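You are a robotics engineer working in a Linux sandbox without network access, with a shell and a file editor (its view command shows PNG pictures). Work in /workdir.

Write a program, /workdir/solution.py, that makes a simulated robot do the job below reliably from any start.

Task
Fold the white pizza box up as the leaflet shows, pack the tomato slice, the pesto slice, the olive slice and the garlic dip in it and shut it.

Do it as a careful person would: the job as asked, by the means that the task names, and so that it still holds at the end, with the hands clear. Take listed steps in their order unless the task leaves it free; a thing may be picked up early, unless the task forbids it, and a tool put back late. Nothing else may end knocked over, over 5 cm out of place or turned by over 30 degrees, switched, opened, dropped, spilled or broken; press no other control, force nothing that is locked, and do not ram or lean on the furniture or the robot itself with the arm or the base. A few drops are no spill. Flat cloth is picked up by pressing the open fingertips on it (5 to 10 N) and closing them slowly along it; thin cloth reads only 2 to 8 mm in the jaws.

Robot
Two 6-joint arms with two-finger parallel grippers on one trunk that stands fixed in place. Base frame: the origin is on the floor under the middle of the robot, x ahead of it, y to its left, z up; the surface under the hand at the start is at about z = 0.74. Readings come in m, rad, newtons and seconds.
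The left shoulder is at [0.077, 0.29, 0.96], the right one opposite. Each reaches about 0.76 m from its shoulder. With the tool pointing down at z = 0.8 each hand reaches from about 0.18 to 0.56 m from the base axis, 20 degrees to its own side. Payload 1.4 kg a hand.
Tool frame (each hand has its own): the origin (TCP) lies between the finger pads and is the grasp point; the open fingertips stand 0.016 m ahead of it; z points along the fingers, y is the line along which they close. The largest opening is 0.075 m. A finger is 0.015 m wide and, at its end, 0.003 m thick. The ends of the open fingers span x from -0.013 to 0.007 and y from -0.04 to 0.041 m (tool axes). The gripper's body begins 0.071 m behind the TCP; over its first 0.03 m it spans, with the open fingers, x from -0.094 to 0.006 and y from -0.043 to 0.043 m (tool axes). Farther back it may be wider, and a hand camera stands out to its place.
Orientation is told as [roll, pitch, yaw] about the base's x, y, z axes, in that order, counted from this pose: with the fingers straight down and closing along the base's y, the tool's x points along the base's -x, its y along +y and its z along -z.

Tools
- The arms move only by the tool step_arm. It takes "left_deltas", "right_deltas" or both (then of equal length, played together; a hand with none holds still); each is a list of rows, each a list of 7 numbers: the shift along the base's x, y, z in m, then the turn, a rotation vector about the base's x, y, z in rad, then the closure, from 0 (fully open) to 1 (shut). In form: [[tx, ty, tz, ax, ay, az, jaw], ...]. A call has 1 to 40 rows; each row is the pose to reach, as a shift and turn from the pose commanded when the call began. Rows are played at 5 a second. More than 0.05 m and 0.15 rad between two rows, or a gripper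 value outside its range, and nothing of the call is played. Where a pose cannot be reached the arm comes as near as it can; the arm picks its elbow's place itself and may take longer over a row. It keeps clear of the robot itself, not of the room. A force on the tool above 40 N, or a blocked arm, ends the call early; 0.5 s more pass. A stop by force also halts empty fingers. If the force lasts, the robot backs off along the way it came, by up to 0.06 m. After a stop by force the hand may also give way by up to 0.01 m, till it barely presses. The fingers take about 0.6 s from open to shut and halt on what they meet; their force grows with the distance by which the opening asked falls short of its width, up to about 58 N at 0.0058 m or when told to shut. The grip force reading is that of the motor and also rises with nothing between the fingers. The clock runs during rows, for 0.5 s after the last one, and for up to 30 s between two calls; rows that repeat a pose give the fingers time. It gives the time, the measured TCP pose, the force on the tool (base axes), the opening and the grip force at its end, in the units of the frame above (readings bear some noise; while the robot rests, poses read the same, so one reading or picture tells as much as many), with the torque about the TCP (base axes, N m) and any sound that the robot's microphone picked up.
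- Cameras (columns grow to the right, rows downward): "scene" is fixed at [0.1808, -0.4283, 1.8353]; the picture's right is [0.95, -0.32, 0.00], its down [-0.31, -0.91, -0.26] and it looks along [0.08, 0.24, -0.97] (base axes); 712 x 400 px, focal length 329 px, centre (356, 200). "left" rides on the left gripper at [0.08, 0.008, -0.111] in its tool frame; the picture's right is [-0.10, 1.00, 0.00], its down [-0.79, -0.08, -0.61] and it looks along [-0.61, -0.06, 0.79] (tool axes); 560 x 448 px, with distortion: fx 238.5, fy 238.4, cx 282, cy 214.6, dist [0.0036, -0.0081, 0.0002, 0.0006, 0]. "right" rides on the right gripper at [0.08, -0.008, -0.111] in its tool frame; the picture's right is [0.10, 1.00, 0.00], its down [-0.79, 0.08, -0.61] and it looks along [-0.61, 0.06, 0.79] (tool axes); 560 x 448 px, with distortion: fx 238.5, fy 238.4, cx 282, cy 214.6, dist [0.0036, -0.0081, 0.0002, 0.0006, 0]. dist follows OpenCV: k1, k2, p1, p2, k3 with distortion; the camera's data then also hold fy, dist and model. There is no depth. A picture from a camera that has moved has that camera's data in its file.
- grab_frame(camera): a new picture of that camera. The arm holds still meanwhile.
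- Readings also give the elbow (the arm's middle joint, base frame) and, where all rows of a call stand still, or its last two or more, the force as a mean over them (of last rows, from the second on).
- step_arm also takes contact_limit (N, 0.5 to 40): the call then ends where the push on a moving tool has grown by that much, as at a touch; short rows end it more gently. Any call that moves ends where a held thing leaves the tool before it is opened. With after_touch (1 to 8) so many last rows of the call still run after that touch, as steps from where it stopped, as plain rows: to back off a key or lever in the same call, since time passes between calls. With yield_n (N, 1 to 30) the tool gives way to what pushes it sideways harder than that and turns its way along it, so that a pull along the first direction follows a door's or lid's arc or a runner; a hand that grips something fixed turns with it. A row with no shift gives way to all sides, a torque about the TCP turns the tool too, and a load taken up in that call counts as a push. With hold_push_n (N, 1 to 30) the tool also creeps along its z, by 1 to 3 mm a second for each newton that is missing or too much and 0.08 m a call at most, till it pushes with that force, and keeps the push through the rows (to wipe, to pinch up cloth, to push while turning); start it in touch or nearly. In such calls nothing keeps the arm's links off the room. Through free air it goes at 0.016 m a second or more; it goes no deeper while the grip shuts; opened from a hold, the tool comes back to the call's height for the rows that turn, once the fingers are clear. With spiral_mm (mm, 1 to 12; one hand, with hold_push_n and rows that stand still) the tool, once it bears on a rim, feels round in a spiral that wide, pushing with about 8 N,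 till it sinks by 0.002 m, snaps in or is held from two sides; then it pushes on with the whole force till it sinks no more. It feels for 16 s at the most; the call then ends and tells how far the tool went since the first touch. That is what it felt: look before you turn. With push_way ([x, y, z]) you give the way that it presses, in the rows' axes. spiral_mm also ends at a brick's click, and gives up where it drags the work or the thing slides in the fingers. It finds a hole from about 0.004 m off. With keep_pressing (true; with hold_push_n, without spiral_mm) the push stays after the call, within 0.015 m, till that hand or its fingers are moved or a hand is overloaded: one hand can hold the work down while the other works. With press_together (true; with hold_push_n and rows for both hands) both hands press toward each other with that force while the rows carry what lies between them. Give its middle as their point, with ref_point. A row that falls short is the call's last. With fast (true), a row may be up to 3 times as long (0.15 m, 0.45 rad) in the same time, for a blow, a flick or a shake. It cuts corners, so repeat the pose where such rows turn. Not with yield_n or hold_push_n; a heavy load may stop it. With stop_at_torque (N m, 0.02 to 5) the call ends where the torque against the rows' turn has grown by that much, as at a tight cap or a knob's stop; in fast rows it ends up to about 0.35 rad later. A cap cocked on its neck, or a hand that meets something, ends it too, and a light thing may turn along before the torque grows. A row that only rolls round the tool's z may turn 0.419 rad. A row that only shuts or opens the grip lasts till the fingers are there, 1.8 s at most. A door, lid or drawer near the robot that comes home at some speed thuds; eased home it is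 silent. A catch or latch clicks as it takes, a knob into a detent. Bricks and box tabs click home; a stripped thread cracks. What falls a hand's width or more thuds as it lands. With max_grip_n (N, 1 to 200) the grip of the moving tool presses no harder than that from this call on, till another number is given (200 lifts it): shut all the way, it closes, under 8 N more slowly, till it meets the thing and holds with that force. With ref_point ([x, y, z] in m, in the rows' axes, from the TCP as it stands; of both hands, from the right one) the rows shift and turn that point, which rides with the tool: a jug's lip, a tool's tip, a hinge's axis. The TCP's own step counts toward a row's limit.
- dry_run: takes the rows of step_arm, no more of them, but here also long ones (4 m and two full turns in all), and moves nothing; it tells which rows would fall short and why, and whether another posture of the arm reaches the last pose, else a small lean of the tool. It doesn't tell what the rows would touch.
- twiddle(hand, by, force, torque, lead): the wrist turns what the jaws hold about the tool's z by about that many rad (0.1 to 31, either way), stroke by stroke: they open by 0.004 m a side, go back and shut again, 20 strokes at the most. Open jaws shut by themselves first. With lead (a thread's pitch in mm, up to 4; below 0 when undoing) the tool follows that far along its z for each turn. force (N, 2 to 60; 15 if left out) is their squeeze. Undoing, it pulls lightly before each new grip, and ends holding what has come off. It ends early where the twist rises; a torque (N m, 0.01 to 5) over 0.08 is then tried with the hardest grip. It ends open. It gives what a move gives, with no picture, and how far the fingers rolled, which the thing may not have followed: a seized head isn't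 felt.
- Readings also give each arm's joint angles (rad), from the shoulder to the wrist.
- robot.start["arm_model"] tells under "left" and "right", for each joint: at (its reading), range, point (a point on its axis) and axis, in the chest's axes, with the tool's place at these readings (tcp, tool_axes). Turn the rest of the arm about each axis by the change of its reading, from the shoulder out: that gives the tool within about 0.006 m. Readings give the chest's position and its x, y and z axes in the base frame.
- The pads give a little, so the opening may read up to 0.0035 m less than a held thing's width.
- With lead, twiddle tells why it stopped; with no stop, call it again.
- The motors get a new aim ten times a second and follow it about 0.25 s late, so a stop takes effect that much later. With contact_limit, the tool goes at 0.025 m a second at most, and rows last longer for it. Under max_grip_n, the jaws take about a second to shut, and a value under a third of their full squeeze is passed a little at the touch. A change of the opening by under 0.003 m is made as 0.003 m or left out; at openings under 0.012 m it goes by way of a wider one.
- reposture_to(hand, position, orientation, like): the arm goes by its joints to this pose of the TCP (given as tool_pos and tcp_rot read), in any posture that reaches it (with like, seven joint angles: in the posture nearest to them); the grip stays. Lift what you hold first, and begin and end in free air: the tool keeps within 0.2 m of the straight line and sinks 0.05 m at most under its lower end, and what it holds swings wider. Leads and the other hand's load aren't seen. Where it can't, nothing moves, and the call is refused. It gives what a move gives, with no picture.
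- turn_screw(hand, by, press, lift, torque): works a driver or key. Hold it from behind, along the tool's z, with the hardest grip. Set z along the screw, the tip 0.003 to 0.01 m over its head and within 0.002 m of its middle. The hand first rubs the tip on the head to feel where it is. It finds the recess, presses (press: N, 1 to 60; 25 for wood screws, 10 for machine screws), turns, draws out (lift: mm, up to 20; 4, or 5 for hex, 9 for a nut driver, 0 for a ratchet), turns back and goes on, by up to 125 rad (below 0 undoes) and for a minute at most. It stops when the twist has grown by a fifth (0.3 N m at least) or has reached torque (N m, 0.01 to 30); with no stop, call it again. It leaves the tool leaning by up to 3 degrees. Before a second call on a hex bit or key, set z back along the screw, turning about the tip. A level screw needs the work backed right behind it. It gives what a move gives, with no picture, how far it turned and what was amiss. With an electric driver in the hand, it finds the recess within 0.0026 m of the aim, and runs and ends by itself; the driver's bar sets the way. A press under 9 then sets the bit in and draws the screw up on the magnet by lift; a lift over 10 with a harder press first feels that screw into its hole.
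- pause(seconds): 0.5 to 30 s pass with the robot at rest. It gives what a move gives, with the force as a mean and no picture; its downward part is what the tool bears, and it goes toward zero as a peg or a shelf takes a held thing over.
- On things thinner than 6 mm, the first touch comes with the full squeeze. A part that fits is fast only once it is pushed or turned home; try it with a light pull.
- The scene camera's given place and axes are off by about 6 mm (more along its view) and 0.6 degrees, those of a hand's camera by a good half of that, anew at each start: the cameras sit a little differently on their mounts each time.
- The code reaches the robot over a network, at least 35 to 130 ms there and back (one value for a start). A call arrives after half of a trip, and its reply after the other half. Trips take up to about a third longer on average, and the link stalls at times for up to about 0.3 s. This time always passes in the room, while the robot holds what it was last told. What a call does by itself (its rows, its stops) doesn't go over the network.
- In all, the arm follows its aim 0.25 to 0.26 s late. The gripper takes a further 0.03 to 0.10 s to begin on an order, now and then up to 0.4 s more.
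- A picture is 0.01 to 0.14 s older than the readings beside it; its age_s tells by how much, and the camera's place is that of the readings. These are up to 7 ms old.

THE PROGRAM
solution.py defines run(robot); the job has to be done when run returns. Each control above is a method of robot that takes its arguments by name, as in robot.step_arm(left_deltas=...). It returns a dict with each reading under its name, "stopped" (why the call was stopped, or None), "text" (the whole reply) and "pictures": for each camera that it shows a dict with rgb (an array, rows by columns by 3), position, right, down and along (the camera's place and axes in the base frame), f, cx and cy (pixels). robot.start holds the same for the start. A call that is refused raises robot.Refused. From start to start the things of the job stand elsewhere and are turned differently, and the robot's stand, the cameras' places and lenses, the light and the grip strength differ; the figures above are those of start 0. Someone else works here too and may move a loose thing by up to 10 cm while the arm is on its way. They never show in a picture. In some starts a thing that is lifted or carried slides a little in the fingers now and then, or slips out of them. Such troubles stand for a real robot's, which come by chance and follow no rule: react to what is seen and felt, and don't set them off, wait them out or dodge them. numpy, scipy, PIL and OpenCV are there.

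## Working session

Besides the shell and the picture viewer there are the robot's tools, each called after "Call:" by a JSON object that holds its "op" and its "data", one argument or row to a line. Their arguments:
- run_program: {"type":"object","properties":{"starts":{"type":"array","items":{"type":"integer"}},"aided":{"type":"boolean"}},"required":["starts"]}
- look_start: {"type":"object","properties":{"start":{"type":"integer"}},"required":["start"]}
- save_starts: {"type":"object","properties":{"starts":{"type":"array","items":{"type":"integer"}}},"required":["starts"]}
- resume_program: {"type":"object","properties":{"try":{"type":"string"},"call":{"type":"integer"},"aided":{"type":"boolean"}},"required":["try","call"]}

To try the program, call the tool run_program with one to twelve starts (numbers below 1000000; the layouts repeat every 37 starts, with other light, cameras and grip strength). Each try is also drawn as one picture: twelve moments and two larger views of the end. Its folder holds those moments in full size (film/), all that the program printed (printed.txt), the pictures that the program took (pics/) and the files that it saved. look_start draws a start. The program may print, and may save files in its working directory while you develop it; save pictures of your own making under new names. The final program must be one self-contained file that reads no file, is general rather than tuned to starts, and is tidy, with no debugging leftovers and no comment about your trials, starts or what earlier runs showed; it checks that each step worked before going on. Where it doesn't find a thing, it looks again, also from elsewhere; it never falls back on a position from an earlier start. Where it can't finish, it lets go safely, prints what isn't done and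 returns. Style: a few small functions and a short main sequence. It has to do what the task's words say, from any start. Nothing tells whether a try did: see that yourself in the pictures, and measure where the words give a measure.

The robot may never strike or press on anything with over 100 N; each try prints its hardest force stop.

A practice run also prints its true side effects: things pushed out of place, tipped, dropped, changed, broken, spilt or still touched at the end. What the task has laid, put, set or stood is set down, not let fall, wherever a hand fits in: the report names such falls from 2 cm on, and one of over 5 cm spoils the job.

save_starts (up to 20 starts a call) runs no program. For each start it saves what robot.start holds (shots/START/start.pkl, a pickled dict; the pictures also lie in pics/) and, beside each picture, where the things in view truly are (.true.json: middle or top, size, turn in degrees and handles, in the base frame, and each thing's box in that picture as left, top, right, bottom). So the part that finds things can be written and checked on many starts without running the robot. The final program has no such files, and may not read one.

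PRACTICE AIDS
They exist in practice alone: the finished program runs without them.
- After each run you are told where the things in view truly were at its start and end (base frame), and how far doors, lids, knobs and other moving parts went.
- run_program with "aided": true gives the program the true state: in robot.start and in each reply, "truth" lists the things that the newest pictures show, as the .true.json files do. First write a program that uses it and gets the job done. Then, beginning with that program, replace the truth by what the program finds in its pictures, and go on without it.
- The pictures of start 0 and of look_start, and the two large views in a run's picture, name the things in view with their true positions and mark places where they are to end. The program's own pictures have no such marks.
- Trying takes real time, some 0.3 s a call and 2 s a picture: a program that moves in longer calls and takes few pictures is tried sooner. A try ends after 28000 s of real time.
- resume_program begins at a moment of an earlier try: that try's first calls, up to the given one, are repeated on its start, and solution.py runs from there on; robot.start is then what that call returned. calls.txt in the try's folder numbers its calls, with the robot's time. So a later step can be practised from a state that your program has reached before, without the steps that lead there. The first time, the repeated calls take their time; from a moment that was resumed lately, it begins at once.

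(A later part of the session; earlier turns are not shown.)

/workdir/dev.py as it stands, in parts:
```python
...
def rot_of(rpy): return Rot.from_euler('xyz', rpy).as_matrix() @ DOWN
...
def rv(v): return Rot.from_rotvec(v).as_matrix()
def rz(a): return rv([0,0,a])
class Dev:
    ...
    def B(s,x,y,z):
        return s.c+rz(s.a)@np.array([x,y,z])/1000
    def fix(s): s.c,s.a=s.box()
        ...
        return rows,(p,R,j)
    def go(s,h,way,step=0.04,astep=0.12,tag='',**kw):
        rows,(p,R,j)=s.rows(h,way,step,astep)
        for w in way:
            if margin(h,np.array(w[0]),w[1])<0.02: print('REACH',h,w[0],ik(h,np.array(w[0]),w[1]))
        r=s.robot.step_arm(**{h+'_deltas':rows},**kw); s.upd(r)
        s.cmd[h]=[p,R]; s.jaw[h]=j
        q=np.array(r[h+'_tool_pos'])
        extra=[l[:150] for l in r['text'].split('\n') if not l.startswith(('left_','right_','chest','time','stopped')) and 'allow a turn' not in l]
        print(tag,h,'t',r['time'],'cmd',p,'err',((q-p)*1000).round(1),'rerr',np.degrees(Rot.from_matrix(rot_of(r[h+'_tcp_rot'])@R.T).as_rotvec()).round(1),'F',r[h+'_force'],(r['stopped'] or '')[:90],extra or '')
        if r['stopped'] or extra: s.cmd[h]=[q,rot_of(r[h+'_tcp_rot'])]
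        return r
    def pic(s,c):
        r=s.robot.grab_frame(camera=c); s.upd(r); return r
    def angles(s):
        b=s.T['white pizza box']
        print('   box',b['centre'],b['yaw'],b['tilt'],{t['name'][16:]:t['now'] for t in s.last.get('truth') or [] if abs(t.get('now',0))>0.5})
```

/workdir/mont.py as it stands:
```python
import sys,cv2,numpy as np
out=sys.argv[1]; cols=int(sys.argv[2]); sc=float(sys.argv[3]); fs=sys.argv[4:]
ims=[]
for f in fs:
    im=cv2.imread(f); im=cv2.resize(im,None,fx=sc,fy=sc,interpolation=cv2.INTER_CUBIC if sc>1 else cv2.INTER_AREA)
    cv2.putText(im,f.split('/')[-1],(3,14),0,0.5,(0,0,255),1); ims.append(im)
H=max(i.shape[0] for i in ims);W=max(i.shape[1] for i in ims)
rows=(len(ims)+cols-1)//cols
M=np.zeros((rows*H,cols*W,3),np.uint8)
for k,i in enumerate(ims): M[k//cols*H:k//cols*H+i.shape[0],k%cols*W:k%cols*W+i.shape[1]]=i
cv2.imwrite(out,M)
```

Call:
{"op": "run_program", "data": {
  "starts": [3],
  "aided": true
}}

```text
start 3: the program ran to its end; ended at 22 s after 19 calls; force stops 0; side effects: slice box is still touched; picture: runs/005_start3/film.png
truly, at the start (base frame, m): white pizza box middle [0.371, -0.167, 0.741], turned 173.0 degrees; tomato slice middle [0.384, 0.117, 0.749], turned 44.0 degrees; white pizza box inside top [0.371, -0.169, 0.743], turned 173.0 degrees; pesto slice middle [0.499, 0.233, 0.749], turned 179.0 degrees; olive slice middle [0.355, 0.332, 0.749], turned -27.0 degrees; garlic dip middle [0.623, 0.24, 0.751], turned -133.0 degrees; white pizza box right front ear middle [0.268, -0.032, 0.741], turned to -0.0 degrees (shut 90.0, open 0.0); white pizza box right side middle [0.254, -0.153, 0.741], turned to -0.0 degrees (shut 90.0, open 0.0); white pizza box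 front wall middle [0.386, -0.045, 0.741], turned to -0.0 degrees (shut 90.0, open 0.0); white pizza box wall top middle [0.389, -0.015, 0.741], turned to -0.0 degrees (shut 90.0, open 0.0); white pizza box inner wall middle [0.393, 0.014, 0.741], turned to -0.0 degrees (shut 90.0, open 0.0); white pizza box right back ear middle [0.24, -0.275, 0.741], turned to 0.0 degrees (shut 90.0, open 0.0); white pizza box left front ear middle [0.503, -0.06, 0.741], turned to -0.0 degrees (shut 90.0, open 0.0); white pizza box back wall middle [0.357, -0.29, 0.741], turned to -0.0 degrees (shut 90.0, open 0.0); white pizza box left side middle [0.489, -0.181, 0.741], turned to 0.0 degrees (shut 90.0, open 0.0); white pizza box left back ear middle [0.474, -0.303, 0.741], turned to 0.0 degrees (shut 90.0, open 0.0)
truly, at the end (base frame, m): white pizza box middle [0.372, -0.168, 0.741], turned 173.0 degrees; tomato slice middle [0.384, 0.117, 0.749], turned 44.0 degrees; white pizza box inside top [0.371, -0.17, 0.743], turned 173.0 degrees; pesto slice middle [0.499, 0.233, 0.749], turned 179.0 degrees; olive slice middle [0.355, 0.332, 0.749], turned -27.0 degrees; garlic dip middle [0.623, 0.24, 0.751], turned -133.0 degrees; white pizza box front wall middle [0.386, -0.045, 0.741], turned to 0.0 degrees (shut 90.0, open 0.0); white pizza box left side middle [0.489, -0.182, 0.742], turned to 0.1 degrees (shut 90.0, open 0.0); white pizza box wall top middle [0.39, -0.016, 0.742], turned to -0.0 degrees (shut 90.0, open 0.0); white pizza box left back ear middle [0.474, -0.304, 0.742], turned to 0.0 degrees (shut 90.0, open 0.0); white pizza box inner wall middle [0.393, 0.013, 0.742], turned to -0.0 degrees (shut 90.0, open 0.0); white pizza box right front ear middle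 [0.269, -0.032, 0.742], turned to 0.0 degrees (shut 90.0, open 0.0); white pizza box right side middle [0.254, -0.154, 0.741], turned to 0.0 degrees (shut 90.0, open 0.0); white pizza box left front ear middle [0.503, -0.06, 0.742], turned to 0.0 degrees (shut 90.0, open 0.0); white pizza box back wall middle [0.357, -0.29, 0.741], turned to 0.0 degrees (shut 90.0, open 0.0); white pizza box left lid wing middle [0.45, -0.424, 0.742], turned to -0.0 degrees (shut 90.0, open 0.0)
truly, parts that move: white pizza box right front ear turns from 90 (shut) to 0 (open) degrees: -0 at the start, -0 to -0 on the way, 0 at the end; white pizza box right side turns from 90 (shut) to 0 (open) degrees: -0 at the start, -0 to -0 on the way, 0 at the end; white pizza box front wall turns from 90 (shut) to 0 (open) degrees: -0 at the start, -0 to -0 on the way, 0 at the end; white pizza box wall top turns from 90 (shut) to 0 (open) degrees: -0 at the start, -0 to -0 on the way, -0 at the end; white pizza box inner wall turns from 90 (shut) to 0 (open) degrees: -0 at the start, -0 to -0 on the way, -0 at the end; white pizza box right back ear turns from 90 (shut) to 0 (open) degrees: 0 at the start, 0 to 0 on the way, 0 at the end; white pizza box left front ear turns from 90 (shut) to 0 (open) degrees: -0 at the start, -0 to -0 on the way, 0 at the end; white pizza box back wall turns from 90 (shut) to 0 (open) degrees: -0 at the start, -0 to -0 on the way, 0 at the end
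 right t 2.5 cmd [ 0.5126 -0.2448  0.83  ] err [0.3 1.6 0.1] rerr [ 0.1 -0.2  0. ] F [2.4, 1.0, -0.4]  
 left t 5.2 cmd [ 0.3684 -0.1062  0.8   ] err [1.3 1.4 2. ] rerr [0.1 0.2 0.5] F [-2.5, 4.2, 0.7]  
 left t 7.0 cmd [ 0.3684 -0.1062  0.748 ] err [ 1.1  0.2 12. ] rerr [0.2 0.3 0.3] F [-6.1, 8.9, 23.5]  
 right t 8.0 cmd [ 0.5267 -0.2365  0.78  ] err [-1.  -0.4 -0.1] rerr [-0.  -0.1  0.2] F [-3.3, -1.2, 0.8]  
 right t 9.2 cmd [ 0.5267 -0.2365  0.752 ] err [ 0.7 -0.4  2.7] rerr [ 0.1 -0.2  0.1] F [-2.3, 0.2, 3.4]  
 right t 11.1 cmd [ 0.5098 -0.2344  0.753 ] err [14.5 -1.1  2.3] rerr [ 0.1 -3.5  0.2] F [5.4, -1.4, 4.3]  
   box [0.371, -0.168, 0.741] 173.0 0 {}
 right t 12.4 cmd [ 0.5096 -0.2344  0.763 ] err [-0.7 -2.4 -0.8] rerr [-0.3 -0.1  0.2] F [-3.3, 0.3, 0.4]  
   box [0.371, -0.168, 0.741] 173.0 0 {}
 right t 13.6 cmd [ 0.5074 -0.2341  0.7713] err [-0.2 -1.5 -0.2] rerr [-0.2 -0.1  0.2] F [2.6, 0.9, -0.8]  
   box [0.371, -0.168, 0.741] 173.0 0 {}
 right t 14.8 cmd [ 0.5038 -0.2337  0.779 ] err [ 1.2 -1.  -0.7] rerr [-0.2 -0.1  0.2] F [1.9, -0.1, 0.0]  
   box [0.371, -0.168, 0.741] 173.0 0 {}
 right t 16.2 cmd [ 0.4961 -0.2327  0.7891] err [-1.1 -2.7 -1.4] rerr [-0.3  0.1  0.2] F [2.8, -0.3, -0.6]  
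   box [0.371, -0.168, 0.741] 173.0 0 {}
 right t 17.6 cmd [ 0.486  -0.2315  0.7969] err [-0.8 -1.5 -0.8] rerr [-0.3  0.1  0.2] F [1.6, 0.2, -0.4]  
   box [0.371, -0.168, 0.741] 173.0 0 {}
 right t 19.4 cmd [ 0.5287 -0.2367  0.78  ] err [ 0.5 -1.1  1.3] rerr [-0.3 -0.4  0. ] F [1.2, -0.4, 0.4]  
   box [0.372, -0.168, 0.741] 173.0 0 {}
 right t 21.6 cmd [ 0.5287 -0.2367  0.78  ] err [ 0.4 -1.2  1.1] rerr [-0.3 -0.4  0. ] F [-1.0, -0.1, 0.3]  
   box [0.372, -0.168, 0.741] 173.0 0 {}
   box [0.372, -0.168, 0.741] 173.0 0 {}
```

```bash
cd /workdir; ls runs/005_start3/pics/*png; python3 mont.py v/c.png 2 1.2 $(ls runs/005_start3/pics/*png | tail -6 | head -4)
```

```text
runs/005_start3/pics/000_left.png
runs/005_start3/pics/000_right.png
runs/005_start3/pics/000_scene.png
runs/005_start3/pics/007_right.png
runs/005_start3/pics/008_scene.png
runs/005_start3/pics/016_right.png
runs/005_start3/pics/017_scene.png
runs/005_start3/pics/020_right.png
runs/005_start3/pics/021_scene.png
```

View /workdir/v/c.png

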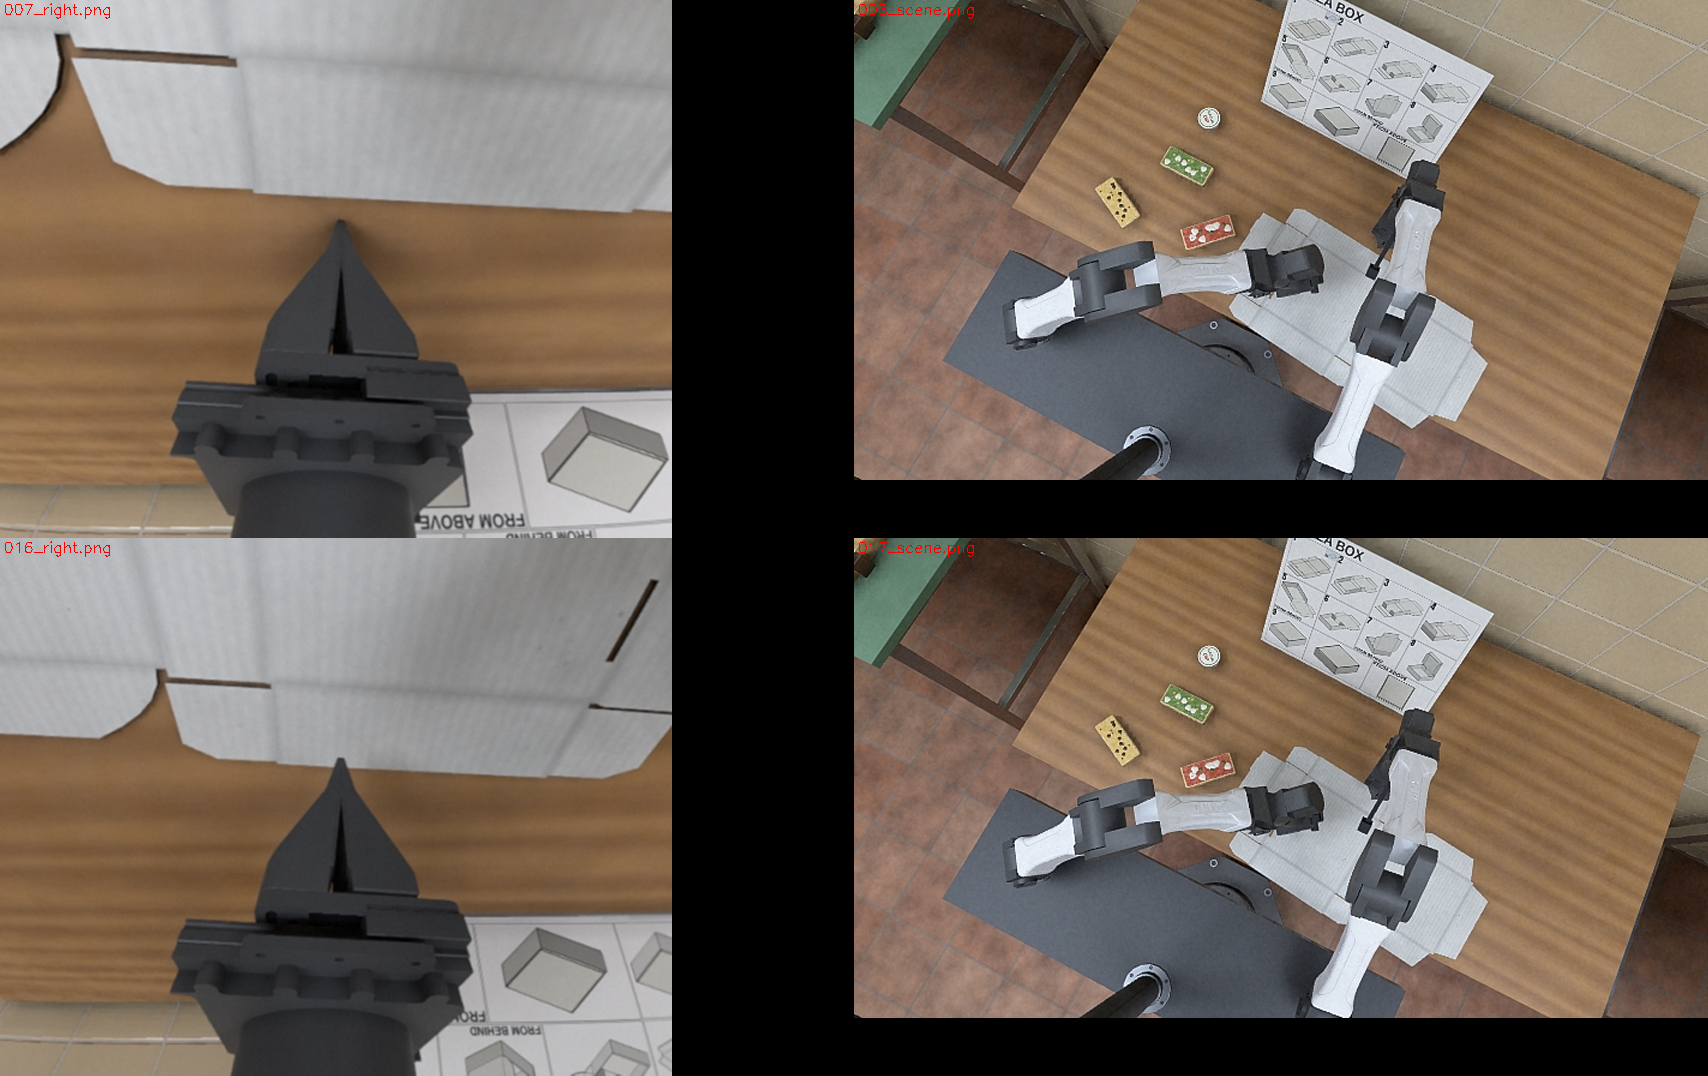

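```bash
cd /workdir; cat > e2.py <<'EOF'
def run(robot):
    d=Dev(robot); d.fix()
    d.go('right',[(d.B(150,-60,90),rot_of([0,0,d.a]),1)])
    RL=rz(-1.0)@rot_of([0,-0.5,0])
    d.go('left',[(d.B(-10,60,60),RL,1)])
    d.go('left',[(d.B(-10,60,12),RL,1)],step=0.01)
    R=rot_of([0,0,d.a])
    d.go('right',[(d.B(157,-50,40),R)])
    d.go('right',[(d.B(157,-50,12),R)],step=0.01)
    d.pic('right')
    d.go('right',[(d.B(142,-50,13),R)],step=0.004); d.angles()
    def arc(a,r=45): 
        a=np.radians(a); return (d.B(91.5+r*np.cos(a)+6,-50,r*np.sin(a)+13),R)
    for a in (4,8,12,20,30,45,60):
        d.go('right',[arc(a)],step=0.001 if a<15 else 0.004); d.angles()
    d.pic('right')
    d.go('right',[(d.B(160,-50,60),R)],step=0.01); d.angles()
    d.go('right',[(d.B(160,-50,60),R)]*8,step=0.01); d.angles()
EOF
cat kin.py dev.py e2.py > solution.py
```

```text
(no output)
```

Call:
{"op": "run_program", "data": {
  "starts": [3],
  "aided": true
}}

```text
start 3: the program ran to its end; ended at 23 s after 17 calls; force stops 0; side effects: slice box is still touched; picture: runs/006_start3/film.png
truly, at the start (base frame, m): white pizza box middle [0.371, -0.167, 0.741], turned 173.0 degrees; tomato slice middle [0.384, 0.117, 0.749], turned 44.0 degrees; white pizza box inside top [0.371, -0.169, 0.743], turned 173.0 degrees; pesto slice middle [0.499, 0.233, 0.749], turned 179.0 degrees; olive slice middle [0.355, 0.332, 0.749], turned -27.0 degrees; garlic dip middle [0.623, 0.24, 0.751], turned -133.0 degrees; white pizza box right front ear middle [0.268, -0.032, 0.741], turned to -0.0 degrees (shut 90.0, open 0.0); white pizza box right side middle [0.254, -0.153, 0.741], turned to -0.0 degrees (shut 90.0, open 0.0); white pizza box front wall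 middle [0.386, -0.045, 0.741], turned to -0.0 degrees (shut 90.0, open 0.0); white pizza box wall top middle [0.389, -0.015, 0.741], turned to -0.0 degrees (shut 90.0, open 0.0); white pizza box inner wall middle [0.393, 0.014, 0.741], turned to -0.0 degrees (shut 90.0, open 0.0); white pizza box right back ear middle [0.24, -0.275, 0.741], turned to 0.0 degrees (shut 90.0, open 0.0); white pizza box left front ear middle [0.503, -0.06, 0.741], turned to -0.0 degrees (shut 90.0, open 0.0); white pizza box back wall middle [0.357, -0.29, 0.741], turned to -0.0 degrees (shut 90.0, open 0.0); white pizza box left side middle [0.489, -0.181, 0.741], turned to 0.0 degrees (shut 90.0, open 0.0); white pizza box left back ear middle [0.474, -0.303, 0.741], turned to 0.0 degrees (shut 90.0, open 0.0)
truly, at the end (base frame, m): white pizza box middle [0.371, -0.168, 0.741], turned 173.0 degrees; tomato slice middle [0.384, 0.117, 0.749], turned 44.0 degrees; white pizza box inside top [0.371, -0.169, 0.743], turned 173.0 degrees; pesto slice middle [0.499, 0.233, 0.749], turned 179.0 degrees; olive slice middle [0.355, 0.332, 0.749], turned -27.0 degrees; garlic dip middle [0.623, 0.24, 0.751], turned -133.0 degrees; white pizza box front wall middle [0.386, -0.045, 0.741], turned to 0.0 degrees (shut 90.0, open 0.0); white pizza box left side middle [0.489, -0.182, 0.742], turned to 1.2 degrees (shut 90.0, open 0.0); white pizza box wall top middle [0.39, -0.016, 0.742], turned to -0.0 degrees (shut 90.0, open 0.0); white pizza box left back ear middle [0.474, -0.303, 0.742], turned to 0.0 degrees (shut 90.0, open 0.0); white pizza box inner wall middle [0.393, 0.014, 0.742], turned to -0.0 degrees (shut 90.0, open 0.0); white pizza box right front ear middle [0.269, -0.032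, 0.742], turned to 0.0 degrees (shut 90.0, open 0.0); white pizza box right side middle [0.254, -0.154, 0.741], turned to 0.0 degrees (shut 90.0, open 0.0); white pizza box left front ear middle [0.503, -0.06, 0.742], turned to 0.0 degrees (shut 90.0, open 0.0); white pizza box back wall middle [0.357, -0.29, 0.741], turned to 0.0 degrees (shut 90.0, open 0.0); white pizza box left lid wing middle [0.45, -0.424, 0.741], turned to -0.0 degrees (shut 90.0, open 0.0)
truly, parts that move: white pizza box right front ear turns from 90 (shut) to 0 (open) degrees: -0 at the start, -0 to -0 on the way, 0 at the end; white pizza box right side turns from 90 (shut) to 0 (open) degrees: -0 at the start, -0 to -0 on the way, 0 at the end; white pizza box front wall turns from 90 (shut) to 0 (open) degrees: -0 at the start, -0 to -0 on the way, 0 at the end; white pizza box wall top turns from 90 (shut) to 0 (open) degrees: -0 at the start, -0 to -0 on the way, -0 at the end; white pizza box inner wall turns from 90 (shut) to 0 (open) degrees: -0 at the start, -0 to -0 on the way, -0 at the end; white pizza box right back ear turns from 90 (shut) to 0 (open) degrees: 0 at the start, 0 to 0 on the way, 0 at the end; white pizza box left front ear turns from 90 (shut) to 0 (open) degrees: -0 at the start, -0 to -0 on the way, 0 at the end; white pizza box back wall turns from 90 (shut) to 0 (open) degrees: -0 at the start, -0 to -0 on the way, 0 at the end
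 right t 2.4 cmd [ 0.5126 -0.2448  0.83  ] err [-0.5  1.9  0.4] rerr [ 0.1 -0.2 -0.2] F [-5.0, 0.4, -0.6]  
 left t 5.0 cmd [ 0.3684 -0.1062  0.8   ] err [1.6 2.  2.5] rerr [0.1 0.2 0.1] F [-2.1, 3.6, 0.7]  
 left t 6.6 cmd [ 0.3684 -0.1062  0.752 ] err [1.6 0.  9. ] rerr [0.1 0.2 0.1] F [-2.4, 4.6, 15.7]  
 right t 7.6 cmd [ 0.5207 -0.2358  0.78  ] err [-0.3 -0.1 -0.4] rerr [ 0.1 -0.   0.1] F [-3.5, -0.3, -0.2]  
 right t 8.8 cmd [ 0.5207 -0.2358  0.752 ] err [0.9 0.1 2.7] rerr [ 0.1 -0.1  0.1] F [3.7, -0.6, 5.9]  
 right t 10.3 cmd [ 0.5058 -0.2339  0.753 ] err [13.1 -1.   2.1] rerr [ 0.3 -3.1  0.1] F [4.7, -1.1, 4.8]  
   box [0.371, -0.167, 0.741] 173.0 0 {}
 right t 11.7 cmd [ 0.5062 -0.234   0.7561] err [ 6.4 -1.2  0.5] rerr [-0.  -1.8  0.2] F [-1.4, -1.0, -0.2]  
   box [0.371, -0.168, 0.741] 173.0 0 {}
 right t 13.1 cmd [ 0.5059 -0.2339  0.7593] err [ 6.7 -1.  -1.2] rerr [-0.1 -1.7  0.2] F [1.8, -1.4, -0.8]  
   box [0.371, -0.168, 0.741] 173.0 0 {'left side': 1.4}
 right t 14.5 cmd [ 0.5054 -0.2339  0.7624] err [ 3.3 -1.  -0.9] rerr [-0.2 -0.7  0.3] F [1.4, 0.0, 0.1]  
   box [0.371, -0.168, 0.741] 173.0 0 {'left side': 1.2}
 right t 15.5 cmd [ 0.5037 -0.2337  0.7684] err [ 0.4 -1.6 -0.5] rerr [-0.2 -0.1  0.2] F [4.3, 0.0, -1.3]  
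   box [0.371, -0.168, 0.741] 173.0 0 {'left side': 1.2}
 right t 16.5 cmd [ 0.5004 -0.2333  0.7755] err [ 0.8 -1.  -0.8] rerr [-0.2 -0.   0.2] F [3.4, -0.3, -0.3]  
   box [0.371, -0.168, 0.741] 173.0 0 {'left side': 1.2}
 right t 17.7 cmd [ 0.4933 -0.2324  0.7848] err [-0.6 -0.7  0.4] rerr [-0.2  0.   0.2] F [4.6, -0.2, -0.9]  
   box [0.371, -0.168, 0.741] 173.0 0 {'left side': 1.2}
 right t 18.9 cmd [ 0.484  -0.2313  0.792 ] err [ 0.4 -0.9 -1.3] rerr [-0.3  0.1  0.1] F [2.9, 0.9, -1.3]  
   box [0.371, -0.168, 0.741] 173.0 0 {'left side': 1.2}
 right t 20.6 cmd [ 0.5237 -0.2361  0.8   ] err [ 1.5 -1.2 -0.5] rerr [-0.3 -0.2 -0.1] F [-2.7, -0.2, 0.2]  
   box [0.371, -0.168, 0.741] 173.0 0 {'left side': 1.2}
 right t 22.8 cmd [ 0.5237 -0.2361  0.8   ] err [ 1.6 -1.1 -0.4] rerr [-0.3 -0.3 -0.1] F [-0.2, 0.1, 0.1]  
   box [0.371, -0.168, 0.741] 173.0 0 {'left side': 1.2}
```

```bash
cd /workdir; cat > e2.py <<'EOF'
def run(robot):
    d=Dev(robot); d.fix()
    d.go('right',[(d.B(150,-60,90),rot_of([0,0,d.a]),1)])
    RL=rz(-1.0)@rot_of([0,-0.5,0])
    d.go('left',[(d.B(-10,60,60),RL,1)])
    d.go('left',[(d.B(-10,60,8),RL,1)],step=0.01)
    R=rot_of([0,0,d.a]); d.pic('right')
    for pre in (18,30):
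        d.go('right',[(d.B(157,-50,40),R)])
        d.go('right',[(d.B(157,-50,12),R)],step=0.01)
        d.go('right',[(d.B(151-pre,-50,13),R)],step=0.004); d.angles()
        def arc(a,r=53.5-pre): 
            a=np.radians(a); return (d.B(91.5+r*np.cos(a)+6,-50,53*np.sin(a)+13),R)
        for a in (4,8,12,20,30):
            d.go('right',[arc(a)],step=0.001 if a<15 else 0.004); d.angles()
        if d.T['left side']['now']>10: break
    d.pic('right')
    d.go('right',[(d.B(160,-50,60),R)],step=0.01); d.angles()
    d.go('right',[(d.B(160,-50,60),R)]*8,step=0.01); d.angles()
EOF
cat kin.py dev.py e2.py > solution.py
```

```text
(no output)
```

Call:
{"op": "run_program", "data": {
  "starts": [3],
  "aided": true
}}

```text
start 3: the program ran to its end; ended at 33 s after 23 calls; force stops 0; side effects: slice box is still touched; picture: runs/007_start3/film.png
truly, at the start (base frame, m): white pizza box middle [0.371, -0.167, 0.741], turned 173.0 degrees; tomato slice middle [0.384, 0.117, 0.749], turned 44.0 degrees; white pizza box inside top [0.371, -0.169, 0.743], turned 173.0 degrees; pesto slice middle [0.499, 0.233, 0.749], turned 179.0 degrees; olive slice middle [0.355, 0.332, 0.749], turned -27.0 degrees; garlic dip middle [0.623, 0.24, 0.751], turned -133.0 degrees; white pizza box right front ear middle [0.268, -0.032, 0.741], turned to -0.0 degrees (shut 90.0, open 0.0); white pizza box right side middle [0.254, -0.153, 0.741], turned to -0.0 degrees (shut 90.0, open 0.0); white pizza box front wall middle [0.386, -0.045, 0.741], turned to -0.0 degrees (shut 90.0, open 0.0); white pizza box wall top middle [0.389, -0.015, 0.741], turned to -0.0 degrees (shut 90.0, open 0.0); white pizza box inner wall middle [0.393, 0.014, 0.741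], turned to -0.0 degrees (shut 90.0, open 0.0); white pizza box right back ear middle [0.24, -0.275, 0.741], turned to 0.0 degrees (shut 90.0, open 0.0); white pizza box left front ear middle [0.503, -0.06, 0.741], turned to -0.0 degrees (shut 90.0, open 0.0); white pizza box back wall middle [0.357, -0.29, 0.741], turned to -0.0 degrees (shut 90.0, open 0.0); white pizza box left side middle [0.489, -0.181, 0.741], turned to 0.0 degrees (shut 90.0, open 0.0); white pizza box left back ear middle [0.474, -0.303, 0.741], turned to 0.0 degrees (shut 90.0, open 0.0)
truly, at the end (base frame, m): white pizza box middle [0.371, -0.171, 0.741], turned 172.0 degrees; tomato slice middle [0.384, 0.117, 0.749], turned 44.0 degrees; white pizza box inside top [0.371, -0.172, 0.743], turned 172.0 degrees; pesto slice middle [0.499, 0.233, 0.749], turned 179.0 degrees; olive slice middle [0.355, 0.332, 0.749], turned -27.0 degrees; garlic dip middle [0.623, 0.24, 0.751], turned -133.0 degrees; white pizza box front wall middle [0.388, -0.049, 0.741], turned to 0.0 degrees (shut 90.0, open 0.0); white pizza box left side middle [0.488, -0.187, 0.742], turned to 0.1 degrees (shut 90.0, open 0.0); white pizza box wall top middle [0.392, -0.019, 0.742], turned to -0.0 degrees (shut 90.0, open 0.0); white pizza box left back ear middle [0.471, -0.308, 0.742], turned to 0.0 degrees (shut 90.0, open 0.0); white pizza box inner wall middle [0.396, 0.01, 0.742], turned to -0.0 degrees (shut 90.0, open 0.0); white pizza box right front ear middle [0.271, -0.033, 0.742], turned to 0.0 degrees (shut 90.0, open 0.0); white pizza box right side middle [0.254, -0.155, 0.742], turned to 0.0 degrees (shut 90.0, open 0.0); white pizza box left front ear middle [0.504, -0.065, 0.742], turned to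 0.0 degrees (shut 90.0, open 0.0); white pizza box back wall middle [0.354, -0.293, 0.741], turned to 0.0 degrees (shut 90.0, open 0.0); white pizza box left lid wing middle [0.445, -0.428, 0.742], turned to 0.0 degrees (shut 90.0, open 0.0)
truly, parts that move: white pizza box right front ear turns from 90 (shut) to 0 (open) degrees: -0 at the start, -0 to -0 on the way, 0 at the end; white pizza box right side turns from 90 (shut) to 0 (open) degrees: -0 at the start, -0 to -0 on the way, 0 at the end; white pizza box front wall turns from 90 (shut) to 0 (open) degrees: -0 at the start, -0 to -0 on the way, 0 at the end; white pizza box wall top turns from 90 (shut) to 0 (open) degrees: -0 at the start, -0 to -0 on the way, -0 at the end; white pizza box inner wall turns from 90 (shut) to 0 (open) degrees: -0 at the start, -0 to -0 on the way, -0 at the end; white pizza box right back ear turns from 90 (shut) to 0 (open) degrees: 0 at the start, 0 to 0 on the way, 0 at the end; white pizza box left front ear turns from 90 (shut) to 0 (open) degrees: -0 at the start, -0 to -0 on the way, 0 at the end; white pizza box back wall turns from 90 (shut) to 0 (open) degrees: -0 at the start, -0 to -0 on the way, 0 at the end
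[ 1.1 -0.1  2.8] rerr [ 0.1 -0.1  0. ] F [-0.6, -0.4, 3.1]  
 right t 11.2 cmd [ 0.4969 -0.2328  0.753 ] err [21.  -1.6  2.1] rerr [-0.1 -4.7  0.2] F [6.6, -1.4, 6.4]  
   box [0.372, -0.169, 0.741] 173.0 0 {}
 right t 12.6 cmd [ 0.4968 -0.2328  0.7567] err [15.8 -2.  -1. ] rerr [-0.1 -3.8  0.2] F [3.4, -1.9, 0.5]  
   box [0.372, -0.169, 0.741] 173.0 0 {}
 right t 14.0 cmd [ 0.4966 -0.2328  0.7604] err [16.1 -1.8 -2.8] rerr [-0.2 -3.9  0.2] F [5.3, -1.3, -1.6]  
   box [0.372, -0.169, 0.741] 173.0 0 {'left side': 1.7}
 right t 15.4 cmd [ 0.4961 -0.2327  0.764 ] err [16.5 -1.6 -2.1] rerr [-0.3 -3.7  0.2] F [3.9, -1.2, -2.4]  
   box [0.372, -0.169, 0.741] 173.0 0 {'left side': 5.2}
 right t 16.4 cmd [ 0.4948 -0.2326  0.7711] err [ 0.7 -2.2 -0.9] rerr [-0.3 -0.3  0.3] F [2.3, -0.3, -1.0]  
   box [0.372, -0.169, 0.741] 173.0 0 {'left side': 0.6}
 right t 17.6 cmd [ 0.4922 -0.2323  0.7795] err [ 0.6 -0.9 -0.4] rerr [-0.3  0.   0.1] F [1.4, -0.2, -0.5]  
   box [0.372, -0.169, 0.741] 173.0 0 {'left side': 0.6}
 right t 18.4 cmd [ 0.5207 -0.2358  0.78  ] err [-0.5  0.5  1.7] rerr [-0.2 -0.2 -0.1] F [-4.4, -0.2, 0.6]  
 right t 19.6 cmd [ 0.5207 -0.2358  0.752 ] err [ 1.1 -0.   3.1] rerr [-0.1 -0.2 -0.1] F [4.0, 0.9, 4.2]  
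 right t 22.2 cmd [ 0.485  -0.2314  0.753 ] err [30.9 -1.3  1.9] rerr [ 0.  -7.2  0.1] F [7.4, -1.7, 5.8]  
   box [0.372, -0.169, 0.741] 173.0 0 {'left side': 0.6}
 right t 23.6 cmd [ 0.4849 -0.2314  0.7567] err [26.9 -0.8 -0.9] rerr [-0.1 -6.3  0.2] F [3.1, -0.9, -0.3]  
   box [0.372, -0.169, 0.741] 173.0 0 {'left side': 0.9}
 right t 25.0 cmd [ 0.4848 -0.2313  0.7604] err [27.  -1.  -2.4] rerr [-0.1 -6.3  0.2] F [4.3, -1.8, -1.1]  
   box [0.372, -0.169, 0.741] 173.0 0 {'left side': 2.7}
 right t 26.4 cmd [ 0.4845 -0.2313  0.764 ] err [26.5 -2.2 -2.6] rerr [-0.4 -6.2  0. ] F [7.4, -2.2, -1.8]  
   box [0.372, -0.17, 0.741] 173.0 0 {'left side': 5.9}
 right t 27.4 cmd [ 0.4836 -0.2312  0.7711] err [ 1.9 -2.2 -1.2] rerr [-0.3 -0.4  0.2] F [1.9, 1.3, -0.1]  
   box [0.371, -0.171, 0.741] 172.0 0 {}
 right t 28.6 cmd [ 0.4819 -0.231   0.7795] err [ 1.2 -1.6 -1.3] rerr [-0.2 -0.1  0.1] F [1.6, -0.6, -0.8]  
   box [0.371, -0.171, 0.741] 172.0 0 {}
 right t 30.3 cmd [ 0.5237 -0.2361  0.8   ] err [-0.3  0.5 -0.3] rerr [-0.3 -0.2 -0.1] F [-4.2, -1.1, 0.7]  
   box [0.371, -0.171, 0.741] 172.0 0 {}
 right t 32.5 cmd [ 0.5237 -0.2361  0.8   ] err [-0.   0.5 -0.1] rerr [-0.3 -0.3 -0.1] F [-1.7, -0.2, 0.4]  
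   box [0.371, -0.171, 0.741] 172.0 0 {}
```

```bash
cd /workdir; sed -i "s/def go(s,h,way,step=0.04,astep=0.12,tag='',\*\*kw):/def go(s,h,way,step=0.04,astep=0.12,tag='',quiet=False,**kw):/; s/        print(tag,h,'t'/        if not quiet or extra or r['stopped']: print(tag,h,'t'/" dev.py
cat > e2.py <<'EOF'
def run(robot):
    d=Dev(robot); d.fix()
    d.go('right',[(d.B(150,-60,90),rot_of([0,0,d.a]),1)])
    RL=rz(-1.0)@rot_of([0,-0.5,0])
    d.go('left',[(d.B(-10,70,60),RL,1)])
    d.go('left',[(d.B(-10,70,8),RL,1)],step=0.01)
    d.pic('right')
    Y=-70
    def trial(name,R,tip,jaw,pre,rise,step):
        d.fix()
        P=lambda x,z: d.B(x,Y,z)-R@np.array(tip)/1000
        d.go('right',[(P(152,25),R,jaw)],quiet=True)
        d.go('right',[(P(152,-3),R)],step=0.01,quiet=True)
        d.go('right',[(P(145-pre,-2),R)],step=0.004,quiet=True)
        out=[]
        for z in rise:
            r=d.go('right',[(P(145-pre,z),R)],step=step,quiet=True)
            e=(np.array(r['right_tool_pos'])-P(145,0))*1000@rz(d.a)
            out.append((z,round(e[0],1),round(e[2],1),d.T['left side']['now']))
        d.go('right',[(P(155,z-2),R)],step=0.01,quiet=True)
        print(name,pre,[tuple(map(float,o)) for o in out],'after',d.T['left side']['now'])
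        d.go('right',[(P(155,40),R),(P(130,40),R),(P(130,-2),R),(P(130,25),R)],step=0.02,quiet=True)
        print('   reset',d.T['left side']['now'])
    A=rz(d.a)
    trial('x',A@rot_of([0,0,0]),(6,0,15.5),1,18,(4,6,8,10),0.001)
    trial('xfast',A@rot_of([0,0,0]),(6,0,15.5),1,18,(14,),0.007)
    trial('xover',A@rot_of([0,-0.2,0]),(6,0,15.5),1,18,(4,6,8,10,12,14,18),0.001)
    trial('y',A@rot_of([0,0,np.pi/2]),(0,3,15.5),1,18,(4,6,8,10,12,14,18),0.001)
    trial('yramp',A@rv([0,0.2,0])@rot_of([0,0,np.pi/2]),(0,3,15.5),1,18,(4,6,8,10,12,14,18),0.001)
    trial('yinner',A@rv([0,0.15,0])@rot_of([0,0,np.pi/2]),(0,-37.5,15.5),0,18,(4,6,8,10,12,14,18),0.001)
EOF
cat kin.py dev.py e2.py > solution.py
```

```text
(no output)
```

Call:
{"op": "run_program", "data": {
  "starts": [3],
  "aided": true
}}

```text
start 3: the program ran to its end; ended at 102 s after 67 calls; force stops 0; side effects: slice box is still touched; picture: runs/008_start3/film.png
truly, at the start (base frame, m): white pizza box middle [0.371, -0.167, 0.741], turned 173.0 degrees; tomato slice middle [0.384, 0.117, 0.749], turned 44.0 degrees; white pizza box inside top [0.371, -0.169, 0.743], turned 173.0 degrees; pesto slice middle [0.499, 0.233, 0.749], turned 179.0 degrees; olive slice middle [0.355, 0.332, 0.749], turned -27.0 degrees; garlic dip middle [0.623, 0.24, 0.751], turned -133.0 degrees; white pizza box right front ear middle [0.268, -0.032, 0.741], turned to -0.0 degrees (shut 90.0, open 0.0); white pizza box right side middle [0.254, -0.153, 0.741], turned to -0.0 degrees (shut 90.0, open 0.0); white pizza box front wall middle [0.386, -0.045, 0.741], turned to -0.0 degrees (shut 90.0, open 0.0); white pizza box wall top middle [0.389, -0.015, 0.741], turned to -0.0 degrees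 (shut 90.0, open 0.0); white pizza box inner wall middle [0.393, 0.014, 0.741], turned to -0.0 degrees (shut 90.0, open 0.0); white pizza box right back ear middle [0.24, -0.275, 0.741], turned to 0.0 degrees (shut 90.0, open 0.0); white pizza box left front ear middle [0.503, -0.06, 0.741], turned to -0.0 degrees (shut 90.0, open 0.0); white pizza box back wall middle [0.357, -0.29, 0.741], turned to -0.0 degrees (shut 90.0, open 0.0); white pizza box left side middle [0.489, -0.181, 0.741], turned to 0.0 degrees (shut 90.0, open 0.0); white pizza box left back ear middle [0.474, -0.303, 0.741], turned to 0.0 degrees (shut 90.0, open 0.0)
truly, at the end (base frame, m): white pizza box middle [0.371, -0.172, 0.741], turned 172.0 degrees; tomato slice middle [0.384, 0.117, 0.749], turned 44.0 degrees; white pizza box inside top [0.371, -0.174, 0.743], turned 172.0 degrees; pesto slice middle [0.499, 0.233, 0.749], turned 179.0 degrees; olive slice middle [0.355, 0.332, 0.749], turned -27.0 degrees; garlic dip middle [0.623, 0.24, 0.751], turned -133.0 degrees; white pizza box front wall middle [0.389, -0.05, 0.742], turned to 0.0 degrees (shut 90.0, open 0.0); white pizza box left back ear middle [0.471, -0.31, 0.742], turned to 0.1 degrees (shut 90.0, open 0.0); white pizza box wall top middle [0.393, -0.02, 0.742], turned to -0.0 degrees (shut 90.0, open 0.0); white pizza box left side middle [0.488, -0.189, 0.741], turned to 0.0 degrees (shut 90.0, open 0.0); white pizza box inner wall middle [0.397, 0.009, 0.742], turned to -0.0 degrees (shut 90.0, open 0.0); white pizza box back wall middle [0.354, -0.294, 0.741], turned to 0.0 degrees (shut 90.0, open 0.0); white pizza box right front ear middle [0.272, -0.034, 0.742], turned to 0.0 degrees (shut 90.0, open 0.0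); white pizza box right side middle [0.254, -0.155, 0.742], turned to 0.0 degrees (shut 90.0, open 0.0); white pizza box left front ear middle [0.505, -0.067, 0.742], turned to 0.1 degrees (shut 90.0, open 0.0); white pizza box left lid wing middle [0.444, -0.429, 0.742], turned to -0.0 degrees (shut 90.0, open 0.0)
truly, parts that move: white pizza box right front ear turns from 90 (shut) to 0 (open) degrees: -0 at the start, -0 to -0 on the way, 0 at the end; white pizza box right side turns from 90 (shut) to 0 (open) degrees: -0 at the start, -0 to -0 on the way, 0 at the end; white pizza box front wall turns from 90 (shut) to 0 (open) degrees: -0 at the start, -0 to -0 on the way, 0 at the end; white pizza box wall top turns from 90 (shut) to 0 (open) degrees: -0 at the start, -0 to -0 on the way, -0 at the end; white pizza box inner wall turns from 90 (shut) to 0 (open) degrees: -0 at the start, -0 to -0 on the way, -0 at the end; white pizza box right back ear turns from 90 (shut) to 0 (open) degrees: 0 at the start, 0 to 0 on the way, 0 at the end; white pizza box left front ear turns from 90 (shut) to 0 (open) degrees: -0 at the start, -0 to 0.1 on the way, 0.1 at the end; white pizza box back wall turns from 90 (shut) to 0 (open) degrees: -0 at the start, -0 to -0 on the way, 0 at the end
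 right t 2.4 cmd [ 0.5126 -0.2448  0.83  ] err [ 0.   1.7 -0.1] rerr [ 0.1 -0.3  0. ] F [-4.6, 0.4, -0.5]  
 left t 5.0 cmd [ 0.3696 -0.0963  0.8   ] err [1.2 1.8 1.4] rerr [0.1 0.3 0.1] F [-2.3, 3.8, 0.5]  
 left t 6.8 cmd [ 0.3696 -0.0963  0.748 ] err [ 0.8  0.1 11.7] rerr [0.2 0.4 0. ] F [-6.2, 8.9, 24.9]  
x 18 [(4.0, -2.6, 2.1, 1.4), (6.0, -2.9, 3.7, 2.8), (8.0, -2.7, 4.7, 4.0), (10.0, -11.8, 8.3, 0.7)] after 0.7
   reset 0.7
xfast 18 [(14.0, -16.4, 12.5, 0.6)] after 0.6
   reset 0.6
xover 18 [(4.0, -2.5, 3.6, 4.5), (6.0, -3.2, 5.5, 5.9), (8.0, -17.4, 7.9, 0.6), (10.0, -17.8, 8.6, 0.6), (12.0, -17.4, 10.9, 0.6), (14.0, -17.6, 12.8, 0.6), (18.0, -18.5, 16.4, 0.6)] after 0.6
   reset 0.4
y 18 [(4.0, -3.2, 3.5, 3.2), (6.0, -3.5, 5.6, 5.1), (8.0, -3.7, 6.6, 5.7), (10.0, -16.3, 9.3, 0.6), (12.0, -16.5, 11.5, 0.6), (14.0, -17.4, 13.5, 0.6), (18.0, -17.3, 16.6, 0.6)] after 0.6
   reset 0.6
yramp 18 [(4.0, -3.5, 2.0, 0.4), (6.0, -3.2, 3.6, 1.7), (8.0, -3.7, 4.8, 3.2), (10.0, -3.7, 6.7, 4.9), (12.0, -16.9, 10.8, 0.7), (14.0, -16.6, 13.6, 0.7), (18.0, -17.4, 16.8, 0.7)] after 0.7
   reset 0.0
yinner 18 [(4.0, -2.4, 1.4, 2.5), (6.0, -2.6, 4.6, 5.4), (8.0, -14.9, 7.4, 0.6), (10.0, -16.8, 9.2, 0.6), (12.0, -17.7, 11.9, 0.6), (14.0, -16.6, 13.0, 0.6), (18.0, -16.6, 17.3, 0.6)] after 0.6
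   reset 0.0
```

```bash
cd /workdir; python3 - <<'EOF'
s=open('e2.py').read()
s=s[:s.index("    trial('x',")]
s=s.replace("P(145-pre,z),R)],step=step","P(145-pre-z*z/107,z),R)],step=step").replace("d.T['left side']['now']))\n","d.T['left side']['now'],round((np.array(r['right_force'])@rz(d.a))[0],1),r['right_force'][2]))\n            if len(out)>2 and out[-1][3]<1: break\n")
s+="""    Z=(6,8,10,12,14,16,18,20,23,26,30)
    trial('y',A@rot_of([0,0,np.pi/2]),(0,3,15.5),1,10,(4,5,6,7,8,9,10),0.001)
    trial('y',A@rot_of([0,0,np.pi/2]),(0,3,15.5),1,35,Z,0.001)
    trial('y',A@rv([0,0.1,0])@rot_of([0,0,np.pi/2]),(0,3,15.5),1,55,Z,0.001)
    trial('x',A@rv([0,0.1,0])@rot_of([0,0,0]),(6,0,15.5),1,55,Z,0.001)
"""
open('e2.py','w').write(s)
EOF
cat kin.py dev.py e2.py > solution.py
```

```text
(no output)
```

Call:
{"op": "run_program", "data": {
  "starts": [3],
  "aided": true
}}

```text
start 3: the program ran to its end; ended at 78 s after 45 calls; force stops 0; side effects: slice box is still touched; picture: runs/009_start3/film.png
truly, at the start (base frame, m): white pizza box middle [0.371, -0.167, 0.741], turned 173.0 degrees; tomato slice middle [0.384, 0.117, 0.749], turned 44.0 degrees; white pizza box inside top [0.371, -0.169, 0.743], turned 173.0 degrees; pesto slice middle [0.499, 0.233, 0.749], turned 179.0 degrees; olive slice middle [0.355, 0.332, 0.749], turned -27.0 degrees; garlic dip middle [0.623, 0.24, 0.751], turned -133.0 degrees; white pizza box right front ear middle [0.268, -0.032, 0.741], turned to -0.0 degrees (shut 90.0, open 0.0); white pizza box right side middle [0.254, -0.153, 0.741], turned to -0.0 degrees (shut 90.0, open 0.0); white pizza box front wall middle [0.386, -0.045, 0.741], turned to -0.0 degrees (shut 90.0, open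 0.0); white pizza box wall top middle [0.389, -0.015, 0.741], turned to -0.0 degrees (shut 90.0, open 0.0); white pizza box inner wall middle [0.393, 0.014, 0.741], turned to -0.0 degrees (shut 90.0, open 0.0); white pizza box right back ear middle [0.24, -0.275, 0.741], turned to 0.0 degrees (shut 90.0, open 0.0); white pizza box left front ear middle [0.503, -0.06, 0.741], turned to -0.0 degrees (shut 90.0, open 0.0); white pizza box back wall middle [0.357, -0.29, 0.741], turned to -0.0 degrees (shut 90.0, open 0.0); white pizza box left side middle [0.489, -0.181, 0.741], turned to 0.0 degrees (shut 90.0, open 0.0); white pizza box left back ear middle [0.474, -0.303, 0.741], turned to 0.0 degrees (shut 90.0, open 0.0)
truly, at the end (base frame, m): white pizza box middle [0.354, -0.177, 0.741], turned 163.0 degrees; tomato slice middle [0.384, 0.117, 0.749], turned 44.0 degrees; white pizza box inside top [0.354, -0.178, 0.743], turned 163.0 degrees; pesto slice middle [0.499, 0.233, 0.749], turned 179.0 degrees; olive slice middle [0.355, 0.332, 0.749], turned -27.0 degrees; garlic dip middle [0.623, 0.24, 0.751], turned -133.0 degrees; white pizza box front wall middle [0.39, -0.059, 0.742], turned to 0.0 degrees (shut 90.0, open 0.0); white pizza box left side middle [0.467, -0.211, 0.741], turned to 0.0 degrees (shut 90.0, open 0.0); white pizza box left back ear middle [0.431, -0.328, 0.742], turned to 0.1 degrees (shut 90.0, open 0.0); white pizza box wall top middle [0.399, -0.03, 0.742], turned to -0.0 degrees (shut 90.0, open 0.0); white pizza box inner wall middle [0.408, -0.002, 0.742], turned to -0.0 degrees (shut 90.0, open 0.0); white pizza box right front ear middle [0.277, -0.025, 0.742], turned to 0.0 degrees (shut 90.0, open 0.0); white pizza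 box right side middle [0.241, -0.142, 0.742], turned to 0.0 degrees (shut 90.0, open 0.0); white pizza box left front ear middle [0.503, -0.094, 0.742], turned to 0.1 degrees (shut 90.0, open 0.0); white pizza box back wall middle [0.318, -0.294, 0.742], turned to 0.0 degrees (shut 90.0, open 0.0); white pizza box left lid wing middle [0.385, -0.442, 0.742], turned to 0.0 degrees (shut 90.0, open 0.0)
truly, parts that move: white pizza box right front ear turns from 90 (shut) to 0 (open) degrees: -0 at the start, -0 to -0 on the way, 0 at the end; white pizza box right side turns from 90 (shut) to 0 (open) degrees: -0 at the start, -0 to -0 on the way, 0 at the end; white pizza box front wall turns from 90 (shut) to 0 (open) degrees: -0 at the start, -0 to -0 on the way, 0 at the end; white pizza box wall top turns from 90 (shut) to 0 (open) degrees: -0 at the start, -0 to -0 on the way, -0 at the end; white pizza box inner wall turns from 90 (shut) to 0 (open) degrees: -0 at the start, -0 to -0 on the way, -0 at the end; white pizza box right back ear turns from 90 (shut) to 0 (open) degrees: 0 at the start, 0 to 0 on the way, 0 at the end; white pizza box left front ear turns from 90 (shut) to 0 (open) degrees: -0 at the start, -0 to 0.1 on the way, 0.1 at the end; white pizza box back wall turns from 90 (shut) to 0 (open) degrees: -0 at the start, -0 to -0 on the way, 0 at the end
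 right t 2.5 cmd [ 0.5126 -0.2448  0.83  ] err [0.3 1.8 0. ] rerr [ 0.1 -0.2  0. ] F [3.6, 1.0, -0.6]  
 left t 5.1 cmd [ 0.3696 -0.0963  0.8   ] err [1.4 1.7 2.2] rerr [0.2 0.3 0.2] F [-2.0, 3.5, 0.7]  
 left t 7.0 cmd [ 0.3696 -0.0963  0.748 ] err [ 1.6 -1.3 11.8] rerr [0.  0.2 0.1] F [-4.6, 7.0, 23.9]  
y 10 [(4.0, -1.3, 3.3, 2.3, 2.5, -2.0), (5.0, -1.4, 3.8, 2.6, 3.0, -0.7), (6.0, -1.5, 4.6, 2.7, 2.7, -1.7), (7.0, -8.0, 6.4, 1.1, 1.3, 0.3), (8.0, -10.1, 7.8, 1.1, 0.8, 0.2), (9.0, -11.2, 9.2, 1.1, 1.7, -1.5), (10.0, -10.4, 9.8, 1.1, -0.5, -0.8)] after 1.1
   reset 0.3
y 35 [(6.0, -8.6, 7.6, 7.7, 7.0, -2.7), (8.0, -9.5, 9.4, 9.7, 6.9, -3.5), (10.0, -33.0, 9.4, 0.0, 1.3, -0.8)] after 0.0
   reset 0.0
y 55 [(6.0, -15.5, 8.5, 8.3, 7.6, -1.9), (8.0, -16.6, 10.4, 10.1, 10.2, -2.4), (10.0, -17.5, 12.1, 11.6, 9.9, -2.1), (12.0, -55.0, 11.4, 0.0, -0.7, 0.5)] after 0.0
   reset 0.0
x 55 [(6.0, -12.3, 0.9, 0.3, 7.3, 0.3), (8.0, -13.7, 1.6, 0.7, 9.2, -1.3), (10.0, -14.1, 3.5, 2.7, 10.5, -0.7), (12.0, -15.1, 5.8, 5.0, 9.1, -1.7), (14.0, -16.1, 7.2, 6.6, 10.0, -2.7), (16.0, -17.7, 9.2, 8.7, 9.1, -2.5), (18.0, -54.1, 17.1, 0.0, 1.4, 0.2)] after 0.0
   reset 0.0
```

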